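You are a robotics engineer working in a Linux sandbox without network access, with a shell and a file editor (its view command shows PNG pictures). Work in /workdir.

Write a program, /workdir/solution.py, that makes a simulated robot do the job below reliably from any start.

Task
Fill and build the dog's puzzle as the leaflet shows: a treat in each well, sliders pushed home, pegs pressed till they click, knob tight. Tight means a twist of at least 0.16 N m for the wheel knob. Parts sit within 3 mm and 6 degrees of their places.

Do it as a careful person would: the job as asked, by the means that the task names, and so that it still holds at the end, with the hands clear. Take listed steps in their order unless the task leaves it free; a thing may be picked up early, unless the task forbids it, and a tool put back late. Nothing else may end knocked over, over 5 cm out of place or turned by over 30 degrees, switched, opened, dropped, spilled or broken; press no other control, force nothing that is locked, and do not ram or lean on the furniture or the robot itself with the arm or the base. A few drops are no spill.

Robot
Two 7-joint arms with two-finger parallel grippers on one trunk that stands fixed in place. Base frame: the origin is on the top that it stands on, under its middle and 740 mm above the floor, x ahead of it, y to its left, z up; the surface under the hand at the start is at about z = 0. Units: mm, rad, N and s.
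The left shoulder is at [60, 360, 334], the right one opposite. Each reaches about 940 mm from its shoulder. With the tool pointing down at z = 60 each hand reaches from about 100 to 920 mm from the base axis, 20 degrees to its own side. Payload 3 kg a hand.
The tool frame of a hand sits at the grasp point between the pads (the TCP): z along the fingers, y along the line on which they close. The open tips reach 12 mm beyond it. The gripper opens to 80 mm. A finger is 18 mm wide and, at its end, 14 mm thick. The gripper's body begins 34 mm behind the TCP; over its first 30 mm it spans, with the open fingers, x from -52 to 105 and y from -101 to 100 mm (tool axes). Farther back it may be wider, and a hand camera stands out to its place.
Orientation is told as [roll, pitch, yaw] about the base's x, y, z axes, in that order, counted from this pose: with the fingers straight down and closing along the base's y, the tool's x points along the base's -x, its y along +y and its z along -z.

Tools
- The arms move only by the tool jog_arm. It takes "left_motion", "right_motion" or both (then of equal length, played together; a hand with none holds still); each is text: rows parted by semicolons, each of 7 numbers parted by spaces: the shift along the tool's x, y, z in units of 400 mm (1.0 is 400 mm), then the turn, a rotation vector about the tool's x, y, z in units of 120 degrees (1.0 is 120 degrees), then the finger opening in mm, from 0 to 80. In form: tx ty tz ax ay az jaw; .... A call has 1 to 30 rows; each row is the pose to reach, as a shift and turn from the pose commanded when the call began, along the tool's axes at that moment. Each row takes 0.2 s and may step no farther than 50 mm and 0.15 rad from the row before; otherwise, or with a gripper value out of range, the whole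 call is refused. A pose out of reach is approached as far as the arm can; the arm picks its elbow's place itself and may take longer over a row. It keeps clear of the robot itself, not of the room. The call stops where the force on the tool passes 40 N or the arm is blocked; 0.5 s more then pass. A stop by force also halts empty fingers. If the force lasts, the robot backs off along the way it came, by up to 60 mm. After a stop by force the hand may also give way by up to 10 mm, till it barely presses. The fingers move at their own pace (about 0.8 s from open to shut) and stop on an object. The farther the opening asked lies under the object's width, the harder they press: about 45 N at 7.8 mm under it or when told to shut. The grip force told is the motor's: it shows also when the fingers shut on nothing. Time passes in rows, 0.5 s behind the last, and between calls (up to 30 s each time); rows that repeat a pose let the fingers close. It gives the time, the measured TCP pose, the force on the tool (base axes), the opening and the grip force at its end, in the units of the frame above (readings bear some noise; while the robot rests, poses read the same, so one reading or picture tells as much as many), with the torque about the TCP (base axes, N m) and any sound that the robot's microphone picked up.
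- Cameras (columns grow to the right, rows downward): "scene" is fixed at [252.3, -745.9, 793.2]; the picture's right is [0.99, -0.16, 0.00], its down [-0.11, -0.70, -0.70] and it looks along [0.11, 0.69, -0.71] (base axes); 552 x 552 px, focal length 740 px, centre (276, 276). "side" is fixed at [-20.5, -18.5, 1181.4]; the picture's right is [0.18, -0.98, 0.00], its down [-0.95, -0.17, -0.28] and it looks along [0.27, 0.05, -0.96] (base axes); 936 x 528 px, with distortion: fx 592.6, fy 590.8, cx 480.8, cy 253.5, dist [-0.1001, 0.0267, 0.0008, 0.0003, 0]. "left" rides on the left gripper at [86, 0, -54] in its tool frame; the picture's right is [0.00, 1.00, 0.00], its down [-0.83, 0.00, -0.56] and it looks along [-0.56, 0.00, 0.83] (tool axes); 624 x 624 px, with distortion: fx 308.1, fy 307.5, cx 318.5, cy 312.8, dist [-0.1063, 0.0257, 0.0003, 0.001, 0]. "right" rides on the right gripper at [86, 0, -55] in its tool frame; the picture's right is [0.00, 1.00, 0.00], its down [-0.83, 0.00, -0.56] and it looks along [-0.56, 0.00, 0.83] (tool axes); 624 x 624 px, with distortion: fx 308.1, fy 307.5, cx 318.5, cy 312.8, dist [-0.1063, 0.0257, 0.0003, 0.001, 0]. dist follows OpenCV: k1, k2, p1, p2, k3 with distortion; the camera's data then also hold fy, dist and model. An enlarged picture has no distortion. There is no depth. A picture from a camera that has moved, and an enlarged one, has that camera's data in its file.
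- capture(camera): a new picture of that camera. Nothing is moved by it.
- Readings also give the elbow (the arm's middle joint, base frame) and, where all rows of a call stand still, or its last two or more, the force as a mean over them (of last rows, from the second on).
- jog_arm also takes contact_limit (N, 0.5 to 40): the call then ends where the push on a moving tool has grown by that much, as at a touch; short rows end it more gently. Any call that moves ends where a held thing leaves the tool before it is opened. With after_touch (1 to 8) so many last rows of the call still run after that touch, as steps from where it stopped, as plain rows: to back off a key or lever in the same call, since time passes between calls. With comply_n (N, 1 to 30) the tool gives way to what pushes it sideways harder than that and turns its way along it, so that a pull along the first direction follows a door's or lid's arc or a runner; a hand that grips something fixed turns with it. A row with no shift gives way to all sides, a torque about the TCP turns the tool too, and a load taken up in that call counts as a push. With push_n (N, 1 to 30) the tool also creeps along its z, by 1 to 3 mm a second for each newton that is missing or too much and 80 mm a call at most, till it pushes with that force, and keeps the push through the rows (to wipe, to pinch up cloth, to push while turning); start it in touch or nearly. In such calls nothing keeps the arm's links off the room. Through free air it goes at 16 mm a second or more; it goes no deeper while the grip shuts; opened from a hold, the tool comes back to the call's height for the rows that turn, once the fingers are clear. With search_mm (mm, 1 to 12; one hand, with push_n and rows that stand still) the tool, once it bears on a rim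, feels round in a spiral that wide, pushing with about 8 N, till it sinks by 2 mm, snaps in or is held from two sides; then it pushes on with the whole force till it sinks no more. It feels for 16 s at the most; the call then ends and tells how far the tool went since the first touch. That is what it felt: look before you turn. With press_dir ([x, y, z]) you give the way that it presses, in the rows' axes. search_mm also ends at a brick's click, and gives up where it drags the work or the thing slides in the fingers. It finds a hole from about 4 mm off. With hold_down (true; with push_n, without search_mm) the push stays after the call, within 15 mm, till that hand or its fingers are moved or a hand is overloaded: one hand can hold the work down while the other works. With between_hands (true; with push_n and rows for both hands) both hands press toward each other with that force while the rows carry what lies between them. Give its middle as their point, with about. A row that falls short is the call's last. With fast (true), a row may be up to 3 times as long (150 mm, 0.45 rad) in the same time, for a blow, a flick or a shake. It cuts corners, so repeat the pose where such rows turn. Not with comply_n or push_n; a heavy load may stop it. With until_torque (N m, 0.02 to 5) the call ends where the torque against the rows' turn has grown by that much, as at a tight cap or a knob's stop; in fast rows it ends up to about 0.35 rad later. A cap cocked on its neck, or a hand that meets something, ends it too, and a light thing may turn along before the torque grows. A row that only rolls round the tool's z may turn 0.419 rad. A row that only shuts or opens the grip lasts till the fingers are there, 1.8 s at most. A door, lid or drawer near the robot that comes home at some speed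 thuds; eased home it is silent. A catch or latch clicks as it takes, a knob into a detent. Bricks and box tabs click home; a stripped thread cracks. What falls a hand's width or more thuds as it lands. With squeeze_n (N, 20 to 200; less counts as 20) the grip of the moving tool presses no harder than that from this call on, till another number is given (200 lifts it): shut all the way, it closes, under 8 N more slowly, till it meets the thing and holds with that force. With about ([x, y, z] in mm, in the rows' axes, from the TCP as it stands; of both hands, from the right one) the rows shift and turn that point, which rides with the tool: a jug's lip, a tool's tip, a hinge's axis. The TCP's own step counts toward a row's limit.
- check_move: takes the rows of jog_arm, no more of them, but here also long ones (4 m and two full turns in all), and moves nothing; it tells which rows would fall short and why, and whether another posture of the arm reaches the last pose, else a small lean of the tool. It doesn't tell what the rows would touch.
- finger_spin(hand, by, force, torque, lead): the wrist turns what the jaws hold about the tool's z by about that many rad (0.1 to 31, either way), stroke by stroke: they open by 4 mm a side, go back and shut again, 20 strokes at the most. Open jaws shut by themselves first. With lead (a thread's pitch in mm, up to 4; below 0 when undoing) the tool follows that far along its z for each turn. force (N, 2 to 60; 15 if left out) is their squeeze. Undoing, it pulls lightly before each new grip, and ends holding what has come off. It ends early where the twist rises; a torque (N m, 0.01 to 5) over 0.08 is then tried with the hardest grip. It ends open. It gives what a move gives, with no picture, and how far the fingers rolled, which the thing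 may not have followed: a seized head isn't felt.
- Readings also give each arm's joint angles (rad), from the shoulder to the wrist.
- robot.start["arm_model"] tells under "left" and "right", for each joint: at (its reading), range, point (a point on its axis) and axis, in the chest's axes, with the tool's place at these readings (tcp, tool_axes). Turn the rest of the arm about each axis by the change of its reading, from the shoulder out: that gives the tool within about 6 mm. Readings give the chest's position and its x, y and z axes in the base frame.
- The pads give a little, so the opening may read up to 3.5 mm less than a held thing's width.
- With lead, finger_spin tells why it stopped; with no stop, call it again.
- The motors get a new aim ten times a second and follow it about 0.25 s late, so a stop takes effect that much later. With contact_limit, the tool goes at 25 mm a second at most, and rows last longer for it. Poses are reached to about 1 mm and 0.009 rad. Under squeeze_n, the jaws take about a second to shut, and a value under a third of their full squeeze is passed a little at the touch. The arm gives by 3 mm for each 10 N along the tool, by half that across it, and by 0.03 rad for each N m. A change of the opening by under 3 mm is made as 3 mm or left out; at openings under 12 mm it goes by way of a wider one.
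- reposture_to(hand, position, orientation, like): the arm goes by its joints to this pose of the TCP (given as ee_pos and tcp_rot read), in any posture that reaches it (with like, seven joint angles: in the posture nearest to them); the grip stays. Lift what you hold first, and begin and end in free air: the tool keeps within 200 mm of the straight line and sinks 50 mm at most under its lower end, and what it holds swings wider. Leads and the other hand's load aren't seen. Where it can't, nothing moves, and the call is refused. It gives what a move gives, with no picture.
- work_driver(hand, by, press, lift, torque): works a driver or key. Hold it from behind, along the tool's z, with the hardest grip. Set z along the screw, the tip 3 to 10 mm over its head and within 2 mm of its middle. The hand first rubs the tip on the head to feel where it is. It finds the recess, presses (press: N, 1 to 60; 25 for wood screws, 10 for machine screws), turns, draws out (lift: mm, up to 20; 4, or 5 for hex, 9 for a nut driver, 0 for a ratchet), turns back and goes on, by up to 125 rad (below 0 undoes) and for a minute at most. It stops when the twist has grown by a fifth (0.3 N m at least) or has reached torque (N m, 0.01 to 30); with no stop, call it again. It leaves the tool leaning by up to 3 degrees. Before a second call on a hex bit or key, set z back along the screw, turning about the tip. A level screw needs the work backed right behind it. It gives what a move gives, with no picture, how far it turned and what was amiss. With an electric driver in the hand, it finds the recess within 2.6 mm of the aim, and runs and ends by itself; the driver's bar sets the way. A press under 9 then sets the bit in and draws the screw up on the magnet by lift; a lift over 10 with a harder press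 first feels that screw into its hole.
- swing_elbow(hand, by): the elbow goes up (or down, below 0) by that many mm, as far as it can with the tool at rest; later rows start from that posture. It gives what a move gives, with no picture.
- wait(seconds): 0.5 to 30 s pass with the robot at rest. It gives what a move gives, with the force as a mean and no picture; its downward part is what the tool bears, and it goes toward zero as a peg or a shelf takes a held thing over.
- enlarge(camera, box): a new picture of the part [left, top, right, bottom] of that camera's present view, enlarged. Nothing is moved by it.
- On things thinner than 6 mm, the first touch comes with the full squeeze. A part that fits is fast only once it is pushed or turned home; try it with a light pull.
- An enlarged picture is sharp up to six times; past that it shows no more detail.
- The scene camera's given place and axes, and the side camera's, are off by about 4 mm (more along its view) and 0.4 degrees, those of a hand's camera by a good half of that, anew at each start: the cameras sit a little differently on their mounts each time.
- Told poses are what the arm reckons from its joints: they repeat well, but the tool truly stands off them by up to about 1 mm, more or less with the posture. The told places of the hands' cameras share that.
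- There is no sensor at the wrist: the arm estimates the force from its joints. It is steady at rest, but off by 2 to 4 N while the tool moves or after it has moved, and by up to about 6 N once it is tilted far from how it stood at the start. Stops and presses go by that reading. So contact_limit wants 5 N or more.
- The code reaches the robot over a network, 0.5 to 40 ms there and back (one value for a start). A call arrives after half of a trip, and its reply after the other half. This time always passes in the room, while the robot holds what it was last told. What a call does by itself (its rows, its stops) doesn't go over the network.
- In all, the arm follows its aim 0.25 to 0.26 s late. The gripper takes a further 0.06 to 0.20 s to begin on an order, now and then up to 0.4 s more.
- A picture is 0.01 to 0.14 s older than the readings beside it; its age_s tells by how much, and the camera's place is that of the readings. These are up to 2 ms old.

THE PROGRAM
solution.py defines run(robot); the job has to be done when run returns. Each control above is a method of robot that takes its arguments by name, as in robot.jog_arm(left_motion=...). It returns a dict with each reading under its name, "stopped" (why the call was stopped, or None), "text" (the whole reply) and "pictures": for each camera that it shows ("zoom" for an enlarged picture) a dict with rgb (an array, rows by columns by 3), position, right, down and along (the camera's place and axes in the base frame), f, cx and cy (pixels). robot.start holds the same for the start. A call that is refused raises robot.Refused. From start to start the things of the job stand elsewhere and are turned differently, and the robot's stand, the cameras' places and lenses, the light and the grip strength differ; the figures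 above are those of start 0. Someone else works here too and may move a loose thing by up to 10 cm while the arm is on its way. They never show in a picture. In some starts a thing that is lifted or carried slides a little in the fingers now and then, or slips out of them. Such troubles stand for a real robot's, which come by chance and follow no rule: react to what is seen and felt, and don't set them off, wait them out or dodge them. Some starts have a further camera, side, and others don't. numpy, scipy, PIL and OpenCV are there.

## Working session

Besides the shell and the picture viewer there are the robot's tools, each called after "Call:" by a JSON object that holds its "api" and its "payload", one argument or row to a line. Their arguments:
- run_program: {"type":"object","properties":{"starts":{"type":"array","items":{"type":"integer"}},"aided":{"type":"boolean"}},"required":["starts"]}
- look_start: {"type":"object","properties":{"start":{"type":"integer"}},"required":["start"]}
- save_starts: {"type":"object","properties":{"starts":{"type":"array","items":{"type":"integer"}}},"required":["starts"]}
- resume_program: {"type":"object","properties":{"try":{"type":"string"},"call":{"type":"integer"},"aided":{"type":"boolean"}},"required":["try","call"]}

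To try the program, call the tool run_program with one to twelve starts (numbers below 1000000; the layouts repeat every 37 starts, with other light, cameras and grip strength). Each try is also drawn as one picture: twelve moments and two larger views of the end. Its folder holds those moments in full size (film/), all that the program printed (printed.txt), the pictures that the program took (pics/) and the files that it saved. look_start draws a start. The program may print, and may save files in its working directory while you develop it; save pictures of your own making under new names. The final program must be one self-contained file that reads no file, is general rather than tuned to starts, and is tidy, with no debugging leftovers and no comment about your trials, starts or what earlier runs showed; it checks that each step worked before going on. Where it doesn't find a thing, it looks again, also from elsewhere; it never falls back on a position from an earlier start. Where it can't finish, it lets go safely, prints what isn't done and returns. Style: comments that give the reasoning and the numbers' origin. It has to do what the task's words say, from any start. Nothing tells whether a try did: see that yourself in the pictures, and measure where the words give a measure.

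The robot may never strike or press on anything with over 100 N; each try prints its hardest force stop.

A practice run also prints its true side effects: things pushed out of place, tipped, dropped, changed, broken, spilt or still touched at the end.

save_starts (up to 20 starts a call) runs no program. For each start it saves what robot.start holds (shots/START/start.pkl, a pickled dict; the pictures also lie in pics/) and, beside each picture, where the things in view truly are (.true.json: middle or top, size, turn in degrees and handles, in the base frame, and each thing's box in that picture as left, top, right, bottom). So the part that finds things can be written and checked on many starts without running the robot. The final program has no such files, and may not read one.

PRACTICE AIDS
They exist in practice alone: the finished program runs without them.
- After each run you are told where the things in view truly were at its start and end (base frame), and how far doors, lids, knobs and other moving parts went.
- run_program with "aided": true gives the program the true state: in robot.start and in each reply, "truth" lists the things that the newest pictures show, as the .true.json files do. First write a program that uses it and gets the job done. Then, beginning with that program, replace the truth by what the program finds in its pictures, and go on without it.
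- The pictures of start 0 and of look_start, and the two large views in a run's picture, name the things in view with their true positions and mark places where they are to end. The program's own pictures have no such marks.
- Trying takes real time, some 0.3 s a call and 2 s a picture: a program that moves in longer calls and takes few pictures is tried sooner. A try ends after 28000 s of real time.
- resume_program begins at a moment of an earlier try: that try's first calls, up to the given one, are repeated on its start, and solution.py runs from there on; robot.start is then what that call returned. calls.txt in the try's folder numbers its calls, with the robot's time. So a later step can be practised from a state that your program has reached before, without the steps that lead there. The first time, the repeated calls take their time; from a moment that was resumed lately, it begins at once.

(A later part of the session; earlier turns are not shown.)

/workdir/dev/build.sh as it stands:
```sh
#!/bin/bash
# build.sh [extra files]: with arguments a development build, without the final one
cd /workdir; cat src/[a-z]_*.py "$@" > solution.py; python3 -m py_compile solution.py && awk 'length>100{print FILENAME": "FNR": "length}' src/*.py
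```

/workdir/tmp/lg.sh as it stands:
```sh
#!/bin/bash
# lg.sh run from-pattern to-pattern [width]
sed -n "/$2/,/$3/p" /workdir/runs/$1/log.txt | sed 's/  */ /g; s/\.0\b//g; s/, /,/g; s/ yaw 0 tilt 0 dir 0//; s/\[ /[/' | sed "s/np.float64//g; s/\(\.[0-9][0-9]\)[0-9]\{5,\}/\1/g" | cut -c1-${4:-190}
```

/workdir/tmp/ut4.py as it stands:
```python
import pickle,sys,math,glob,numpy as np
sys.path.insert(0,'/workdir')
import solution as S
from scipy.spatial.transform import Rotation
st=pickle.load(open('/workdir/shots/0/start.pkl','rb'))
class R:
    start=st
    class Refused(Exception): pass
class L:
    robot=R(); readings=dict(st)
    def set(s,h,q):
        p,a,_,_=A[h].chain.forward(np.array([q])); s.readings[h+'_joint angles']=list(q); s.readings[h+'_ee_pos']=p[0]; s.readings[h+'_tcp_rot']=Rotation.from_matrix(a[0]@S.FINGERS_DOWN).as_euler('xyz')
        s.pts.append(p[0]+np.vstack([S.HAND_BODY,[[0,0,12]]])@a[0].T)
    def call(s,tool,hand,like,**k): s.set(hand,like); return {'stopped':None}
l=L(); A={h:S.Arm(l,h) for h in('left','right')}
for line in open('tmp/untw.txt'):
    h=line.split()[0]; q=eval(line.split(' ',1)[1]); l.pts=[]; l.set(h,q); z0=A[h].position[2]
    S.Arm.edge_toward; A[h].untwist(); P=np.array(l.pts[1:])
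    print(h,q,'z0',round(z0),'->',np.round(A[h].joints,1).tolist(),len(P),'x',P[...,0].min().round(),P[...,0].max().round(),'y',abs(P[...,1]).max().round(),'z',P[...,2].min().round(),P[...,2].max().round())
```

```bash
cd /workdir; bash tmp/lg.sh 044_start806 '==== second slider attempt 0' '==== first peg' 250 | grep -v "plan\|REFUSED\|check " | head -50; bash tmp/lg.sh 044_start813 '==== wheel attempt 0' '==== collar' 250 | grep -v "plan\|REFUSED\|check " | head -24
```

```text
[483.5] ==== second slider attempt 0 call 292
[491.5] approach left [366.3,-337.3,24.4] yaw -139 lean -15 hover 84.42 cost 0.76 ok q [0.7,1.1,0.7,1.3,-0.4,0.9,-1.2]
[491.5] locate v112 slider [365.2,-338.3,13.2] -> [364.7,-338.9,13.1] yaw 41 tilt 0 dir 0 0.77 0.92 [([365,-338,14],-139,0)] 0.4s
[495.5] lower left err [-0.8,-1.1,-0.1] F [0.4,0.3,1.2]
[497.3] grip slider gap 25.2 load [2.7,-0,10.8] 
[498.8] approach left [368.7,-194.5,55.3] yaw -83 lean -15 hover 115.3 cost 0.26 ok q [0.6,0.6,0.5,2.1,-0.3,0.4,-0.2]
[498.8] board [113] [399.5,-72.5] -83.12 score 0.82 moved [0.2,-0.3] [([400,-72,37],-83,0)]
[498.8] load v114 [2.5,0.2,10.6] change [-0.2,0.2,-0.2] [0,-0,0] score [0.73,0.74,0.77] base [369.1,-194.8,105.3] yaw 96.9 tilt 0 dir -36 [([369,-194,105],-83,0)]
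[501.5] call jog_arm left {'contact_limit': 8} stopped in row 3 (left hand): the force on the tool changed by as much as was asked; the commanded pose now lies on the row's line,as far along as the tool got at [369.5,-195.6,61.1] F [-0.4,0.5,1.2] q3 
[501.5] lower left err [0.7,-0.8,6.1] F [-0.4,0.5,1.2]
[517.4] call jog_arm left {'push_n': 8,'search_mm': 3.5,'press_dir': [0.25,0.00,0.96]} the left tool went since the first touch: [-5.9,4.7,-0.1] at [363.2,-190.6,60.7] F [-3.7,2.8,16] q3 0.37
second slider: the slider stays 5.7 mm above its seat
[518.5] ==== second slider attempt 1 call 307
[519.2] approach left [368.8,-194.8,55] yaw -83 lean -15 hover 115.02 cost 0.26 ok q [0.6,0.6,0.5,2.1,-0.3,0.4,-0.2]
[519.2] board [115] [399.2,-67.3] -83.69 score 0.84 moved [-0.3,5.2] [([399,-66,37],-84,0)]
[519.2] load v116 [6.1,0.7,10.6] change [3.6,0.5,0] [-0,-3.1,-0] score [0.58,0.6,0.63] base [369.2,-192,103.3] yaw 97.1 tilt 3 dir 97 [([369,-194,99],-83,0)]
[521.6] call jog_arm left {'contact_limit': 8} stopped in row 2 (left hand): the force on the tool changed by as much as was asked; the commanded pose now lies on the row's line,as far along as the tool got at [367,-193,68.9] F [0.2,-0.2,0.5] q3 0.39
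[521.6] lower left err [-0.2,0.3,13.1] F [0.2,-0.2,0.5]
[533.2] call jog_arm left {'push_n': 8,'search_mm': 3.5,'press_dir': [0.20,0.00,0.97]} the left tool went since the first touch: [0.5,2.7,-6.9] | stopped in row 2 (left hand): it sank and bears again,or is held from two sides; the commanded pose is n
second slider: the slider stays 6.1 mm above its seat
[534.3] ==== second slider attempt 2 call 314
[535] approach left [367.2,-193.3,55.8] yaw -84 lean -12 hover 115.78 cost 0.21 ok q [0.6,0.6,0.5,2,-0.3,0.4,-0.2]
[535] board [117] [398.9,-67.4] -83.74 score 0.85 moved [-0.3,-0.1] [([399,-66,37],-84,0)]
[535] load v118 [3.8,0.3,16] change [-2.2,-0.4,5.4] [0,3.9,0] score [0.64,0.74,0.79] base [368.2,-193.9,100] yaw 96.3 tilt 4 dir -86 [([367,-192,100],-84,3)]
[537.5] lower left err [0.5,0.2,-0.3] F [0,1.3,5.1]
[541.3] approach left [367,-189.6,79] yaw -75 lean 17 hover 139.01 cost 0.3 ok q [0.8,0.7,0.4,1.6,-0.3,1.2,-0]
[541.3] board [119] [398.5,-67.4] -83.62 score 0.89 moved [-0.4,-0.1] [([399,-66,37],-84,0)]
[541.3] inspect v119 second slider -> [117.9,-44.9,44.1] yaw -0.3 tilt 0 dir 0 0.8 [117.9,-44.9,44.1] yaw -0.3 tilt 0 dir 0 [([116.3,-44.7,45],-0.4,0)]
[543.1] approach left [335.2,-193.2,57.5] yaw -84 lean -0 hover 117.5 cost 0 ok q [0.7,0.6,0.4,2,-0.3,0.7,-0.1]
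[543.1] board [121] [398.6,-67.3] -83.7 score 0.83 moved [0.2,0.1] [([399,-66,37],-84,0)]
[545.7] lower left err [-0.1,-0.2,0.6] F [-1.7,-0.5,1.7]
[553.9] board [122] [398.8,-67] -83.68 score 0.85 moved [0.1,0.3] [([399,-66,37],-84,0)]
[553.9] inspect v122 second slider -> [117.9,61.7,44.1] yaw -0.4 tilt 0 dir 0 0.68 [117.9,61.7,44.1] yaw -0.4 tilt 0 dir 0 [([116.5,61.8,45],0.7,0)]
[553.9] ==== first peg attempt 0 call 334
[703.6] ==== second slider attempt 0 call 480
[705.4] approach left [473.5,-176.6,79] yaw -150 lean 17 hover 139.01 cost 0.3 ok q [0.4,0.8,0.7,1.7,-0.9,1.1,-1.1]
[705.4] board [179] [399.3,-65.6] -83.59 score 0.87 moved [0.4,0.6] [([399,-66,37],-84,0)]
[705.4] inspect v179 second slider -> [118.3,61.4,44.1] yaw 0.2 tilt 0 dir 0 0.7 [118.3,61.4,44.1] yaw 0.2 tilt 0 dir 0 [([118,60.9,45],0.6,0)]
[705.4] ==== first peg attempt 0 call 483
[338.4] ==== wheel attempt 0 call 237
[341.6] call jog_arm right {'fast': True} head pan,tilt: [0.075,1.101] at [500.4,228.6,78.5] F [-1.5,2.4,0.6] q3 -0.1
[341.6] approach right [500.3,229.5,20.5] yaw 105 lean -0 hover 80.5 cost 0.16 ok q [1,0.9,-0.1,1.4,0.1,0.9,-1]
[341.6] locate v101 wheel [500.3,229.5,11] -> [498.3,224.9,10.9] yaw -37 tilt 0 dir 0 0.63 0.96 [([499,225,11],-37,0)] 0.4s
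[343.4] call jog_arm right {} head pan,tilt: [0.075,1.101] at [498.2,225.3,42.9] F [-0.8,1.5,0.4] q3 -0.08
[345.6] call jog_arm right {'contact_limit': 8} head pan,tilt: [0.075,1.101] at [497.7,225.2,20.8] F [-0.4,0.9,0.9] q3 -0.07
[345.6] lower right err [-0.6,0.3,0.3] F [-0.4,0.9,0.9]
[346.5] call jog_arm right {'squeeze_n': 40} head pan,tilt: [0.075,1.101] at [498.1,225.2,22.3] F [-0.6,1.6,1.3] q3 -0.08
[347.4] call jog_arm right {} head pan,tilt: [0.075,1.101] at [497.7,225.3,91.3] F [-0.5,-0.1,-1.1] q3 -0.1
[347.4] grip wheel gap 28.2 load [0.3,-0,11.4] 
[349.1] call jog_arm right {'fast': True} head pan,tilt: [0.075,1.101] at [460.6,-40.7,114.7] F [-0.4,0.5,-0.2] q3 -0.3
[349.1] approach right [460.4,-40.9,53.3] yaw 67 lean -0 hover 113.3 cost 0.2 ok q [1,0.3,-0.3,2.4,0.2,0.5,-0.6]
[349.1] board [102] [421.4,-51.4] -74.52 score 0.73 moved [-0.3,0.4] [([422,-52,37],-74,0)]
[349.1] load v103 [1.2,0.5,10.4] change [0.9,0.5,-0.9] [0,-0,0] score [0.55,0.67,0.67] base [459.7,-41.6,104.3] yaw -74.6 tilt 0 dir 101 [([460,-42,103],-75,0)]
[350.2] call jog_arm right {} head pan,tilt: [0.075,1.101] at [460.6,-39.2,100.3] F [-1,0.9,-0.1] q3 -0.28
[351.3] call jog_arm right {'contact_limit': 8} head pan,tilt: [0.075,1.101] | stopped in row 3 (right hand): the force on the tool changed by as much as was asked; the commanded pose now lies on the row's line,as far along as the tool got at [460.7,
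[351.3] lower right err [-0.2,0.5,42.4] F [0.6,0.5,-0.4]
wheel: the wheel stays 42.4 mm above its seat
[352.4] call jog_arm right {} head pan,tilt: [0.075,1.101] at [460.2,-39.6,159.8] F [-1.5,1.4,-0.8] q3 -0.31
[352.4] ==== wheel attempt 1 call 250
[353.2] call jog_arm right {'fast': True} head pan,tilt: [0.075,1.101] at [461.4,-39.9,113] F [-0.3,0.9,0.4] q3 -0.28
[353.2] approach right [460.9,-39.8,52.4] yaw 67 lean -0 hover 112.37 cost 0.2 ok q [1,0.3,-0.3,2.4,0.2,0.5,-0.6]
[353.2] board [104] [421.4,-51.5] -74.52 score 0.72 moved [-0,-0.1] [([422,-52,37],-74,0)]
[353.2] load v105 [1.3,0.4,10.5] change [0.1,-0.1,0.1] [0,-0,0] score [0.69,0.68,0.69] base [460.5,-40.9,102.5] yaw -74.5 tilt 0 dir -113 [([460,-41,101],-75,0)]
```

```bash
cd /workdir && dev/build.sh && wc -l solution.py && timeout 500 python3 tmp/ut4.py 2>&1 | tail -40
```

```text
2616 solution.py
left [-1.1, 0.0, 2.2, 2.3, -0.7, 1.3, -0.9] z0 262 -> [0.0, 0.2, 0.0, 1.8, 0.0, 1.1, -0.1] 10 x 233.0 784.0 y 464.0 z 297.0 792.0
left [-1.7, 0.3, 2.4, 2.5, -0.3, 0.9, -2.0] z0 263 -> [-0.0, 0.2, 0.0, 1.8, 0.0, 1.1, -0.0] 13 x 397.0 791.0 y 473.0 z 297.0 814.0
left [-2.8, 0.8, 2.2, 2.4, -0.7, 1.3, 0.6] z0 363 -> [-0.0, 0.2, 0.0, 1.8, 0.0, 1.1, 0.0] 11 x 317.0 770.0 y 783.0 z 297.0 792.0
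left [-2.8, 0.9, 2.1, 2.4, -0.7, 1.4, 0.6] z0 340 -> [-0.0, 0.2, 0.0, 1.8, 0.0, 1.1, 0.0] 11 x 275.0 770.0 y 827.0 z 297.0 780.0
left [0.0, -0.5, 0.8, 2.8, 0.5, 0.7, -3.3] z0 214 -> [0.0, -0.2, 0.0, 1.8, 0.0, 1.6, -0.1] 13 x 264.0 646.0 y 474.0 z 305.0 784.0
left [0.0, -0.5, 1.1, 2.7, 0.6, 0.8, -2.2] z0 200 -> [0.0, -0.3, 0.0, 1.8, 0.1, 1.5, 0.0] 11 x 171.0 642.0 y 465.0 z 294.0 812.0
left [0.0, 0.3, 1.1, 2.0, -0.3, 1.3, -1.4] z0 269 -> [0.0, 0.2, 0.0, 1.8, 0.0, 1.1, 0.0] 8 x 281.0 790.0 y 474.0 z 297.0 639.0
left [0.2, -0.2, 0.4, 2.5, 1.0, 1.0, 1.1] z0 276 -> [0.0, -0.2, 0.0, 1.8, 0.0, 1.6, 0.0] 7 x 326.0 636.0 y 466.0 z 361.0 784.0
left [0.2, 0.6, 1.0, 1.7, -0.6, 1.2, -0.5] z0 266 -> [0.0, 0.2, 0.0, 1.8, 0.0, 1.1, -0.1] 6 x 224.0 764.0 y 464.0 z 297.0 676.0
left [0.3, -0.0, 0.9, 2.5, 0.4, 1.3, -2.7] z0 182 -> [0.0, -0.2, 0.1, 1.8, 0.0, 1.6, 0.0] 11 x 110.0 640.0 y 405.0 z 330.0 785.0
left [0.3, -0.2, 0.4, 2.5, 1.0, 1.0, 1.1] z0 276 -> [0.0, -0.2, 0.0, 1.8, 0.0, 1.6, 0.0] 7 x 295.0 636.0 y 466.0 z 361.0 784.0
left [0.3, -0.4, -1.0, 2.7, -0.1, 1.5, 0.3] z0 206 -> [0.0, -0.3, 0.0, 1.8, -0.0, 1.6, 0.0] 6 x 263.0 594.0 y 809.0 z 296.0 794.0
left [0.4, 1.2, 0.9, 1.0, 0.1, 1.4, 0.1] z0 201 -> [0.2, 0.4, 0.1, 1.4, 0.0, 1.1, 0.1] 4 x 285.0 802.0 y 345.0 z 408.0 917.0
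left [0.6, 1.4, 1.2, 1.2, -0.7, 0.9, 2.0] z0 137 -> [0.0, 0.2, 0.0, 1.8, 0.0, 1.1, 0.0] 11 x -75.0 791.0 y 503.0 z 297.0 938.0
left [0.6, 1.5, 1.3, 1.2, -0.9, 1.0, 2.0] z0 112 -> [0.0, 0.3, 0.1, 1.8, -0.0, 1.1, 0.0] 11 x -105.0 798.0 y 507.0 z 288.0 936.0
left [0.7, 1.4, 1.4, 0.9, -0.8, 1.4, 1.8] z0 217 -> [0.0, 0.2, 0.0, 1.8, 0.0, 1.1, 0.0] 12 x -163.0 791.0 y 491.0 z 297.0 1066.0
right [-0.7, 0.5, 2.0, 2.7, -0.5, 1.6, -2.9] z0 198 -> [-0.0, 0.3, 0.0, 1.8, -0.1, 1.1, -0.1] 14 x 98.0 792.0 y 478.0 z 275.0 715.0
right [-1.2, 0.6, 2.1, 2.8, -0.7, 1.6, -0.0] z0 192 -> [-0.1, 0.2, 0.1, 1.8, 0.0, 1.1, 0.0] 8 x 233.0 746.0 y 439.0 z 268.0 780.0
right [-1.8, -0.0, 2.3, 2.4, 0.1, 1.0, 0.2] z0 200 -> [0.0, -0.2, 0.0, 1.8, 0.0, 1.6, 0.0] 9 x 406.0 635.0 y 465.0 z 275.0 784.0
right [0.5, -0.5, -0.8, 2.9, 0.3, 0.6, -1.7] z0 198 -> [0.0, -0.2, 0.0, 1.8, 0.0, 1.6, -0.1] 9 x 369.0 638.0 y 652.0 z 288.0 784.0
right [0.9, -0.6, -0.7, 2.7, 0.0, 1.2, -2.1] z0 268 -> [0.1, -0.3, -0.1, 1.8, 0.0, 1.5, -0.1] 9 x 378.0 633.0 y 469.0 z 361.0 805.0
right [2.0, 0.6, -2.2, 2.8, 1.2, 1.1, -2.3] z0 208 -> [0.0, 0.2, 0.0, 1.8, 0.0, 1.1, 0.0] 15 x 393.0 791.0 y 523.0 z 282.0 792.0
right [2.1, 0.4, -2.1, 2.7, 0.8, 1.2, -2.7] z0 180 -> [0.1, 0.3, -0.1, 1.8, 0.1, 1.1, 0.0] 14 x 441.0 792.0 y 463.0 z 284.0 731.0
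right [0.0, -1.5, 1.6, 2.9, 0.7, 0.6, -2.2] z0 279 -> [0.0, -0.3, 0.0, 1.8, 0.0, 1.6, 0.0] 13 x 7.0 629.0 y 470.0 z 389.0 816.0
right [2.8, -1.7, 0.6, 2.0, 0.7, 0.6, 0] z0 838 -> [0.0, -0.2, 0.0, 1.8, 0.0, 1.6, 0.0] 11 x -486.0 594.0 y 813.0 z 510.0 944.0
```

```bash
cd /workdir && cat src/a_head.py src/b_motion.py
```

```text
"""Fills and builds the dog's treat puzzle in the order of its leaflet.

Units are mm, rad, N and s. Things are found with the two hand cameras only, since the fixed
cameras stand too far off for fits of a millimetre and the side camera may be missing.
"""
import contextlib
import math
import re
from collections import Counter
from dataclasses import dataclass, replace

import cv2
import numpy as np
from scipy import ndimage
from scipy.spatial.transform import Rotation

UP = np.array([0.0, 0.0, 1.0])


class Trouble(Exception):
    """A step did not go as planned; the caller looks again and tries anew."""


class Impasse(Trouble):
    """No stance is left that an arm reaches from its present posture."""


class Misfit(Trouble):
    """A hand holds its load in a way that won't do; it has to be set down and taken again."""


# ---------------------------------------------------------------------------------------------
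# Small geometry
# ---------------------------------------------------------------------------------------------

FINGERS_DOWN = np.diag([-1.0, 1.0, -1.0])  # the tool's axes at roll = pitch = yaw = 0


def turn(rotvec):
    return Rotation.from_rotvec(rotvec).as_matrix()


def rotvec_of(matrix):
    return Rotation.from_matrix(matrix).as_rotvec()


def angle_between(axes, other):
    return np.linalg.norm(rotvec_of(axes.T @ other))


def turn_z(angle):
    c, s = math.cos(angle), math.sin(angle)
    return np.array([[c, -s, 0.0], [s, c, 0.0], [0.0, 0.0, 1.0]])


def attitude(yaw, lean=0.0):
    """Tool axes with the closing line level. A lean above 0 raises the camera's side."""
    c, s = math.cos(lean), math.sin(lean)
    return turn_z(yaw) @ np.array([[c, 0.0, s], [0.0, 1.0, 0.0], [-s, 0.0, c]]) @ FINGERS_DOWN


def yaw_and_lean(axes):
    yaw = math.atan2(-axes[0, 1], axes[1, 1])
    along = turn_z(-yaw) @ axes[:, 2]
    return yaw, math.atan2(-along[0], -along[2])


def wrap(angle, period=2 * math.pi):
    return (angle + period / 2) % period - period / 2


def unit(vector):
    return np.asarray(vector, float) / np.linalg.norm(vector)


def level(angle):
    """The level direction at this angle from the base's x."""
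    return np.array([math.cos(angle), math.sin(angle), 0.0])


def heading(vector):
    return math.atan2(vector[1], vector[0])


def apart(a, b):
    """Distance as seen from above."""
    return math.hypot(a[0] - b[0], a[1] - b[1])


# ---------------------------------------------------------------------------------------------
# The arms
# ---------------------------------------------------------------------------------------------

WRIST = 207.0  # from the TCP back to the wrist, by the arm model
OUT_OF_REACH = "out of reach"


class Chain:
    """One arm's kinematics, from robot.start["arm_model"], for many poses at a time."""

    def __init__(self, model, chest):
        self.at = np.array(model["at"])
        self.limits = np.array(model["range"])
        self.points = np.array(model["point"]) + chest
        self.axes = np.array([unit(axis) for axis in model["axis"]])
        self.tcp = np.array(model["tcp"]) + chest
        self.tool = Rotation.from_matrix(np.array(model["tool_axes"]).T).as_matrix()
        self.shoulder = self.points[1]
        self.sense = np.sign(self.axes[0, 2])  # the two arms count their roll joints oppositely

    def forward(self, joints):
        """TCP, tool axes, and a point on and the direction of each joint's axis."""
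        count = len(joints)
        spin, shift = np.tile(np.eye(3), (count, 1, 1)), np.zeros((count, 3))
        points, axes = np.zeros((count, 7, 3)), np.zeros((count, 7, 3))
        for i in range(7):
            points[:, i] = spin @ self.points[i] + shift
            axes[:, i] = spin @ self.axes[i]
            spin = spin @ turn(np.outer(joints[:, i] - self.at[i], self.axes[i]))
            shift = points[:, i] - spin @ self.points[i]
        return spin @ self.tcp + shift, spin @ self.tool, points, axes

    def solve(self, positions, axes):
        """Elbow-up joints for these poses, and how far they stay from the limits (rad).

        The third joint is held at 0, which keeps the elbow at its highest. A pose that is
        not reached gets a margin of -1.
        """
        positions, axes = np.reshape(positions, (-1, 3)), np.reshape(axes, (-1, 3, 3))
        wrists = positions - WRIST * axes[:, :, 2]
        bearing = np.arctan2(wrists[:, 1] - self.shoulder[1], wrists[:, 0] - self.shoulder[0])
        yaws = np.arctan2(-axes[:, 0, 1], axes[:, 1, 1])
        middle = self.limits[6].mean()
        joints = np.tile([0.0, 0.2, 0.0, 2.2, 0.0, 0.8, 0.0], (len(positions), 1))
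        joints[:, 0] = self.sense * bearing
        joints[:, 6] = wrap(self.sense * (bearing - yaws) - middle) + middle
        free = [0, 1, 3, 4, 5, 6]
        for _ in range(14):
            tcp, tool, points, lines = self.forward(joints)
            miss = np.hstack([(positions - tcp) / 300, rotvec_of(axes @ tool.transpose(0, 2, 1))])
            jacobian = np.concatenate([np.cross(lines, tcp[:, None] - points) / 300, lines], 2)
            jacobian = jacobian[:, free]
            normal = jacobian @ jacobian.transpose(0, 2, 1) + 1e-3 * np.eye(6)
            step = np.linalg.solve(normal, jacobian @ miss[:, :, None])[:, :, 0]
            joints[:, free] += step / np.maximum(1, np.abs(step).max(1) / 0.5)[:, None]
        margin = np.minimum(joints - self.limits[:, 0], self.limits[:, 1] - joints).min(1)
        # An elbow under 0.55 rad is close to stretched (0.47), where the arm turns sluggish.
        margin = np.minimum(margin, joints[:, 3] - 0.55)
        return joints, np.where(np.linalg.norm(miss, axis=1) < 0.004, margin, -1.0)

    def crowding(self, joints):
        """How badly the wrist crowds the other arm's shoulder: 0 if clear, 1 where they may touch.

        The wrist's housing bulges out 85 mm along its axis and the shoulder's by as much. With
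        their thickness they can meet at 200 mm, which check_move doesn't always foresee.
        """
        _, _, points, lines = self.forward(joints)
        wrist = np.stack([points[:, 6], *(points[:, 5] + out * lines[:, 5] for out in (-85, 85))])
        distance = np.linalg.norm(wrist[..., :2] - self.shoulder[:2] * [1, -1], axis=2).min(0)
        return np.interp(distance, (100, 190, 225), (2, 1, 0))

    def strain(self, joints):
        """How likely the robot is to balk at these postures: 0 for easy ones, about 1 for bad.

        The bounds are where check_move begins to object: the wrist close to the mast, bent
        across the forearm, or rolled far round while it reaches over to the other side, where
        the robot swings the elbow into the mast to spare the last joint.
        """
        tcp, _, points, _ = self.forward(joints)
        arm = np.stack([points[:, [3, 5]].mean(1), points[:, 5], points[:, 6], tcp], 1)[..., :2]
        mast = np.linalg.norm(arm, axis=2).min(1)
        across = np.interp(joints[:, 0], (0.3, 0.8), (0, 1))
        return (np.interp(mast, (60, 130), (1, 0)) + self.crowding(joints)
                + np.interp(abs(joints[:, 4]), (1.0, 2.0), (0, 0.6))
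                + np.interp(joints[:, 6], (-2.6, -1.9), (1, 0)) * across)


class Arm:
    """Moves one hand to poses in the base frame and keeps track of what it was told."""

    def __init__(self, link, name):
        self.link, self.name = link, name
        start = link.robot.start
        self.chain = Chain(start["arm_model"][name], np.array(start["chest position"]))
        self.jaw = float(np.clip(self.gap, 0, 80))
        self.aim, self.aim_axes = self.position, self.axes
        self.unsure = False

    def read(self, key):
        return self.link.readings[f"{self.name}_{key}"]

    @property
    def position(self):
        return np.array(self.read("ee_pos"), float)

    @property
    def axes(self):
        return Rotation.from_euler("xyz", self.read("tcp_rot")).as_matrix() @ FINGERS_DOWN

    @property
    def gap(self):
        return self.read("finger_gap")

    @property
    def force(self):
        return np.array(self.read("contact_force"), float)

    @property
    def joints(self):
        return np.array(self.read("joint angles"), float)

    @property
    def twist(self):
        """How far the shoulder or the wrist is turned out of the posture that plans assume."""
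        laid_back = -2 * self.joints[1] - 0.9  # the upper arm leans back by 0.6 rad at most
        return max(abs(self.joints[2]), abs(self.joints[4]) - 0.8, laid_back)

    def rows(self, poses):
        """The poses as text. check_move needs the turns to run on past half a turn, unwrapped."""
        lines, last = [], np.zeros(3)
        for position, axes, jaw in poses:
            shift = self.aim_axes.T @ (position - self.aim) / 400
            swing = rotvec_of(self.aim_axes.T @ axes)
            if np.linalg.norm(swing - last) > math.pi:
                swing -= 2 * math.pi * unit(swing)
            last = swing
            row = (*shift, *swing / math.radians(120), jaw)
            lines.append(" ".join(f"{value:.6f}" for value in row))
        return {f"{self.name}_motion": "; ".join(lines)}

    def track(self, share=1.0):
        """Rows count from the commanded pose, which isn't told: estimate it from readings."""
        self.aim = self.aim + share * (self.position - self.aim)
        self.aim_axes = turn(share * rotvec_of(self.axes @ self.aim_axes.T)) @ self.aim_axes

    def call(self, tool, **arguments):
        """A tool that moves this hand by itself."""
        reply = self.link.call(tool, hand=self.name, **arguments)
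        self.track()
        self.unsure = True
        return reply

    def play(self, poses, touching=False, **options):
        """Runs the poses as rows. The reply's "stopped" also tells if the arm fell short."""
        for first in range(0, len(poses), 30):
            part = poses[first:first + 30]
            reply = dict(self.link.call("jog_arm", **self.rows(part), **options))
            self.aim, self.aim_axes, self.jaw = part[-1]
            missed = (np.linalg.norm(self.position - self.aim) > 1.5
                      or angle_between(self.axes, self.aim_axes) > 0.03)
            if missed and OUT_OF_REACH in reply["text"]:
                reply["stopped"] = reply["stopped"] or OUT_OF_REACH
            if reply["stopped"] or "push_n" in options or "comply_n" in options:
                self.track()
                self.unsure = True
            elif not touching:
                # In free air a reading scatters by about 0.4 mm round the commanded pose.
                strayed = np.linalg.norm(self.position - self.aim) > 1.2
                self.track(1.0 if self.unsure or strayed else 0.3)
                self.unsure = False
            if reply["stopped"]:
                break
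        return reply

    def straight(self, position=None, axes=None, jaw=None, step=40.0, swing=0.14):
        """Poses along a straight line from the aim, in steps of at most step and swing."""
        position = self.aim if position is None else np.asarray(position, float)
        spin = np.zeros(3) if axes is None else rotvec_of(axes @ self.aim_axes.T)
        jaw = self.jaw if jaw is None else jaw
        shift = position - self.aim
        count = max(1, math.ceil(max(np.linalg.norm(shift) / step, np.linalg.norm(spin) / swing)))
        return [(self.aim + shift * k / count, turn(spin * k / count) @ self.aim_axes, jaw)
                for k in range(1, count + 1)]

    def go(self, position=None, axes=None, jaw=None, step=40.0, hold=0, **options):
        poses = self.straight(position, axes, jaw, step)
        return self.play(poses + poses[-1:] * hold, **options)

    def polar(self, position, axes, joints):
        """A pose as the wrist's radius and bearing from the shoulder, height, roll and lean."""
        yaw, lean = yaw_and_lean(axes)
        away = position - WRIST * axes[:, 2] - self.chain.shoulder
        roll = -self.chain.sense * joints[6]  # roughly; it tells which way round the wrist is
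        return np.array([math.hypot(away[0], away[1]), heading(away), position[2],
                         roll + wrap(yaw - heading(away) - roll), lean])

    def pose_at(self, polar):
        radius, bearing, height, roll, lean = polar
        axes = attitude(bearing + roll, lean)
        position = self.chain.shoulder + radius * level(bearing) + WRIST * axes[:, 2]
        position[2] = height
        return position, axes

    def corners(self, goal, height, inset):
        """The corners of a way to the goal: up, round the shoulder at this height, and down.

        Going round the shoulder keeps the wrist within its turn and the elbow from folding
        shut, which it does with the wrist nearer than about 320 mm. The inset (rad) swings the
        corners forward, away from the mast, and stands the tool upright between them.
        """
        ends = [self.polar(self.aim, self.aim_axes, self.joints),
                self.polar(goal.middle, goal.axes, self.chain.solve(goal.middle, goal.axes)[0][0])]
        vias = [end.copy() for end in ends if height]
        for via in vias:
            via[0], via[2] = np.clip(via[0], 340, 770), max(via[2], height)
            if inset:
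                via[1], via[4] = via[1] - np.clip(via[1], -inset, inset), 0
        return [ends[0], *vias, ends[1]]

    def route(self, corners, pace):
        """Poses through the corners; pace is the share of the longest fast rows."""
        poses = []
        if abs(self.aim_axes[2, 1]) > 0.03:  # the corners have the closing line level
            poses = [pose[:2] for pose in self.straight(*self.pose_at(corners[0]))]
        for a, b in zip(corners, corners[1:]):
            change = b - a
            angle = math.hypot(change[1] + change[3], change[4])
            swing = WRIST * math.hypot((change[1] + change[3]) * max(abs(a[4]), abs(b[4])),
                                       change[4])
            length = math.hypot(change[0], change[1] * max(a[0], b[0]), change[2]) + swing
            count = math.ceil(max(length / 150, angle / 0.45) / pace - 0.02)
            poses += [self.pose_at(a + change * k / count) for k in range(1, count + 1)]
        return poses or [self.pose_at(corners[-1])]

    def falls_short(self, poses):
        """Whether check_move, which also knows the robot's own body, objects to these poses."""
        picks = np.unique(np.linspace(0, len(poses) - 1, 30).astype(int))
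        reply = self.link.robot.check_move(**self.rows([poses[k] for k in picks]))
        return "fall short" in reply["text"]

    def raise_elbow(self):
        """The elbow drifts sideways over many moves; it is put back up before it gets far."""
        joints, margin = self.chain.solve(self.position, self.axes)
        if margin[0] > 0.03:
            elbows = self.chain.forward(np.array([joints[0], self.joints]))[2][:, 3]
            if np.linalg.norm(elbows[0] - elbows[1]) > 110:
                self.call("swing_elbow", by=float(elbows[0][2] - elbows[1][2]))

    def edge_toward(self, home, group, floor):
        """Turns a group of joints by one small step toward a posture. Tells whether they went."""
        start, change = self.joints, np.zeros(7)
        change[group] = (home - start)[group]
        if 0 not in group:  # to fold the elbow before the arm has come round would meet the mast
            change[3] = min(change[3], 0)
        joints = start + change / max(1, abs(change).max() / 0.4)
        (position,), (axes,) = self.chain.forward(joints[None])[:2]
        if abs(change).max() < 0.15 or position[2] < min(floor, self.position[2] - 5):
            return False
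        orientation = Rotation.from_matrix(axes @ FINGERS_DOWN).as_euler("xyz")
        with contextlib.suppress(self.link.robot.Refused):
            if self.call("reposture_to", position=position.tolist(),
                         orientation=orientation.tolist(), like=joints.tolist())["stopped"]:
                raise Trouble(f"the {self.name} arm met something while it untwisted")
        return abs(self.joints - start).max() > 0.1

    def untwist(self):
        """Goes by the joints into the elbow-up posture, high over the table and straight ahead.

        The robot refuses to change its posture by much at once, so this takes small steps: up
        if it can, else round, else with single joints. The upper arm keeps a slant, as its roll
        can't be steered while it stands upright. With the elbow at 1.8 rad the hand stays above
        the leaflet and within x = 800, short of the table's far edge.
        """
        slant = math.copysign(0.25, self.joints[1])
        home = np.array([0, slant, 0, 1.8, 0, math.pi - 1.8 - slant, 0])
        groups = ([1, 3, 4, 5], [0, 2, 3], [3], [1], [2], [6])
        for _ in range(30):
            if not any(self.edge_toward(home, group, 290) for group in groups):
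                return


class Link:
    """The robot, with its latest readings."""

    def __init__(self, robot):
        self.robot = robot
        self.readings = dict(robot.start)

    def call(self, tool, **arguments):
        reply = getattr(self.robot, tool)(**arguments)
        self.readings.update(reply)
        return reply
```

```bash
cd /workdir && cat dev/wrap.py dev/t_twist.py; cat dev/t_read.py | head -40; cat tmp/lg.sh
```

```text
# ======================= development wrapper =======================
import sys, pickle, time, traceback
_N=[0]; _K={}
def _t(): return _K['link'].readings['clock']
def _r(x,n=1): return np.round(np.asarray(x,float),n).tolist()
def _ps(p): return f"{_r(p.middle)} yaw {math.degrees(p.yaw):.1f} tilt {math.degrees(p.tilt):.0f} dir {math.degrees(heading(p.axes[:,2])):.0f}"
def _tool(p):
    y,l=yaw_and_lean(p.axes); return f"{_r(p.middle)} yaw {math.degrees(y):.0f} lean {math.degrees(l):.0f}"
def _log(*a): print(f"[{_t():6.1f}]",*[(_ps(x) if isinstance(x,Pose) else round(float(x),2) if isinstance(x,(float,np.floating)) else _r(x) if isinstance(x,np.ndarray) else _short(x) if isinstance(x,str) else x) for x in a])
def _short(t):
    return ' | '.join(l for l in t.split('\n') if not l.startswith(('left_','right_','chest','clock')) and 'joints allow' not in l)[:300]
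def _truth(name,near):
    key={'treat':'treat','wheel':'window wheel'}.get(name,name)
    T=sorted([t for t in _K['link'].readings.get('truth') or [] if key in t['name']],key=lambda t:apart(t['centre'],near))[:1]
    return [(t['centre'],t['yaw'],t['tilt']) for t in T]
_li=Link.__init__
def _linit(s,robot): _li(s,robot); _K['link']=s
Link.__init__=_linit
_lc=Link.call
def _lcall(s,tool,**a):
    r=_lc(s,tool,**a); _K['calls']=_K.get('calls',0)+1
    if tool not in('capture','enlarge'):
        t=_short(r['text']); t=' | '.join(p for p in t.split(' | ') if not p.startswith('stops so far'))
        h=a.get('hand') or ('left' if 'left_motion' in a else 'right')
        if t or tool!='jog_arm' or r[h+'_contact_force'][2]>8: _log('      call',tool,h,{k:v for k,v in a.items() if 'motion' not in k and k not in('like','hand')},t,'at',r[h+'_ee_pos'],'F',r[h+'_contact_force'],'q3',r[h+'_joint angles'][2])
    return r
Link.call=_lcall
def _fs(s,poses):
    picks = np.unique(np.linspace(0, len(poses) - 1, 30).astype(int))
    t=s.link.robot.check_move(**s.rows([poses[k] for k in picks]))['text']
    if 'fall short' in t: _log('      check',s.name,len(picks),t.replace(' (1 is at the shoulder)',''))
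    return 'fall short' in t
Arm.falls_short=_fs
_hd=Hand.developed
def _dev(s,p):
    v=_hd(s,p); _N[0]+=1; v.n=_N[0]
    if SAVE:
        d={k:x for k,x in p.items() if k!='rgb'}; L=s.link.readings
        d.update(ee=L[s.name+'_ee_pos'],rot=L[s.name+'_tcp_rot'],gap=s.gap,seat=s.seat,wood=s.wood,hand=s.name,jpg=cv2.imencode('.jpg',p['rgb'][...,::-1],[1,95])[1])
        pickle.dump(d,open(f'v{_N[0]:03d}.pkl','wb'))
    return v
Hand.developed=_dev
_loc=locate
def locate(view,kind,guess,floors,least,known=None):
    t0=time.process_time(); t=_loc(view,kind,guess,floors,least,known)
    _log('   locate',f'v{view.n}',kind.name,np.asarray(guess),'->',*((t.pose,_ft([view],kind.shape,t.pose,shifts(0.01*X_AXIS),())[1],overlap(t.outline(view),patch_near(view,kind,guess)),_truth(kind.name,t.pose.middle)) if t else (None,)),f'{time.process_time()-t0:.1f}s')
    _K.setdefault('loc',[]).append((view.n,kind.name,np.asarray(guess),floors,(known.middle,known.axes) if known else None,(t.pose.middle,t.pose.axes) if t else None))
    pickle.dump(_K['loc'],open('loc.pkl','wb'))
    return t
_fb=Scene.fit_board
def _fitb(s,views,board,covers=()):
    b,sc=_fb(s,views,board,covers); _log('   board',[v.n for v in views],b.middle[:2],math.degrees(b.yaw),'score',sc,'moved',(b.middle-board.middle)[:2],_truth('board',b.middle)); return b,sc
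Scene.fit_board=_fitb
_ft=fit
def fit(*a,**k):
    r=_ft(*a,**k); _K['score']=r[1]; _K['pose']=r[0]; _K.setdefault('scores',[]).append(round(r[1],2)); return r
def _wrap(cls,name,before=None,after=None):
    f=getattr(cls,name)
    def g(s,*a,**k):
        x=before(s,*a,**k) if before else None
        r=f(s,*a,**k)
        if after: after(s,r,x,*a,**k)
        return r
    setattr(cls,name,g)
_wrap(Worker,'see_load',lambda s,h,v:(_K.update(scores=[]),h.load.pose)[1],lambda s,r,x,h,v:_log('   load',f'v{_N[0]}',h.load.pose.middle,'change',h.load.pose.middle-x.middle,np.degrees(rotvec_of(h.load.pose.axes@x.axes.T)),'score',_K['scores'],'base',h.carried.pose,_truth(h.load.kind.name,h.position)))
_wrap(Worker,'approach',None,lambda s,r,x,st,*a:_log('  approach',st.hand.name,_tool(st.tool),'hover',st.hover,'cost',st.cost,'ok' if r else 'REFUSED','q',_r(st.hand.joints)))
_wrap(Worker,'lower',None,lambda s,r,x,st,c:_log('  lower',st.hand.name,'err',st.hand.position-st.tool.middle,'F',st.hand.read('contact_force')))
_wrap(Arm,'untwist',lambda s:_log('  untwist',s.name,_r(s.joints)),lambda s,r,x:_log('  untwisted',_r(s.joints)))
_wrap(Worker,'search',lambda s,k,thorough:_log('  search',k.name,thorough))
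_wrap(Worker,'set_down',lambda s,*a:_log('  set_down'))
_wrap(Worker,'grip',None,lambda s,r,x,p,t:_log('  grip',t.kind.name,'gap',p.grip.hand.gap,'load',p.grip.hand.load.pose.middle,'' if p.square else 'RESCUE'))
_cs=camera_seat
def camera_seat(v):
    r=_cs(v); _log('seat',r,_K['score']); return r
_wrap(Job,'fill',lambda s,p,a:_log('====',p.name,'attempt',a,'call',_K.get('calls')))
_pl=Planner.plan
def _plan(s,thing,goal,direct_only=False):
    t0=time.process_time(); r=_pl(s,thing,goal,direct_only)
    if not direct_only: _log('  plan',thing.kind.name,thing.pose,'->',r and (round(r.cost,2),r.grip.hand.name,r.stop and (_r(r.stop.foot),r.stop.tilt,r.stop.heading)),f'{time.process_time()-t0:.1f}s')
    return r
Planner.plan=_plan
def _insp(s,r,x,place,h,v,c):
    nm=place.kind.name; B=s.scene.board
    _log('  inspect',f'v{v.n}',place.name,'->',r,*((_K['score'],_K['pose'].seen_from(B)) if nm!='treat' else ()),[(_r(B.to_own(np.array(t[0]))),round(t[1]-math.degrees(B.yaw),1),t[2]) for t in _truth(nm,B.to_base(place.home))])
_wrap(Job,'inspect',None,_insp)
def _dump(s,name='scene.pkl'):
    S=s.scene; P=lambda p:p and (p.middle,p.axes)
    pickle.dump(dict(table=np.packbits(S.table),board=P(S.board),pad=P(S.pad),rack=P(S.rack),leaflet=S.leaflet,loose=[(t.kind.name,P(t.pose)) for t in S.loose],placed={k:(t.kind.name,P(t.pose)) for k,t in S.placed.items()},seats=[h.seat for h in s.hands],woods=[h.wood for h in s.hands]),open(name,'wb'))
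_wrap(Worker,'get_bearings',None,lambda s,r,x,*a:(_dump(s),_log('missing',{k.name:s.scene.missing(k) for k in KINDS.values() if s.scene.missing(k)})))
_wrap(Job,'fill',lambda s,p,a:_dump(s,f"scene_{p.name.replace(' ','_')}.pkl"))
_run=run
def run(robot):
    out=sys.stdout; sys.stdout=open('log.txt','w',buffering=1)
    try: MAIN(robot)
    except Exception: traceback.print_exc(file=sys.stdout); traceback.print_exc(file=out)
    _log('end')
    sys.stdout=out
    print(''.join(l for l in open('log.txt') if not l.startswith('['))[-1200:],'t',_t())
SAVE=True; MAIN=_run
# drive the arms into twisted postures, then untwist
def MAIN(robot):
    job=Job(robot); job.get_bearings(0)
    CASES={'left':[[0.6,1.1,1.2,1.2,-0.7,0.9,1.9],[0.4,1.0,0.9,1.0,0.1,1.4,0.1],[0.2,0.6,1.0,1.7,-0.6,1.2,-0.5]],'right':[[0.5,0.9,1.0,1.3,-0.7,0.9,1.0]]}
    for hand in job.hands:
        job.park(job.hands[hand is job.hands[0]])
        for q in CASES[hand.name]:
            hand.untwist()
            q=np.array(q); slant=math.copysign(0.3,q[1])
            # the way there: untwist backwards, high up
            for group in ([6],[3,4,5],[0,2],[1]):
                start,goal=hand.joints,hand.joints
                goal[group]=q[group]
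                pass
                steps=np.linspace(start,goal,math.ceil(abs(goal-start).max()/0.3)+1)[1:]
                for j,p,a in zip(steps,*hand.chain.forward(steps)[:2]):
                    if p[2]<240: continue
                    with contextlib.suppress(robot.Refused):
                        hand.call('reposture_to',position=p.tolist(),orientation=Rotation.from_matrix(a@FINGERS_DOWN).as_euler('xyz').tolist(),like=j.tolist())
            _log('TWISTED',hand.name,_r(hand.joints),hand.position)
            try: hand.untwist()
            except Trouble as t: print(t)
            print('from',q.tolist(),'to',_r(hand.joints))
        hand.parked=False
def MAIN(robot):
    s=robot.start
    for k in s:
        if k.startswith(('left_','right_')): print(k,s[k])
    pickle.dump({k:v for k,v in s.items() if k!='pictures'},open('state.pkl','wb'))
    for cam in ('scene','side'):
        try:
            p=robot.capture(camera=cam)['pictures'][cam]; cv2.imwrite(cam+'_now.png',p['rgb'][...,::-1])
        except Exception as e: print(e)
    _K['link']=Link(robot)
#!/bin/bash
# lg.sh run from-pattern to-pattern [width]
sed -n "/$2/,/$3/p" /workdir/runs/$1/log.txt | sed 's/  */ /g; s/\.0\b//g; s/, /,/g; s/ yaw 0 tilt 0 dir 0//; s/\[ /[/' | sed "s/np.float64//g; s/\(\.[0-9][0-9]\)[0-9]\{5,\}/\1/g" | cut -c1-${4:-190}
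```

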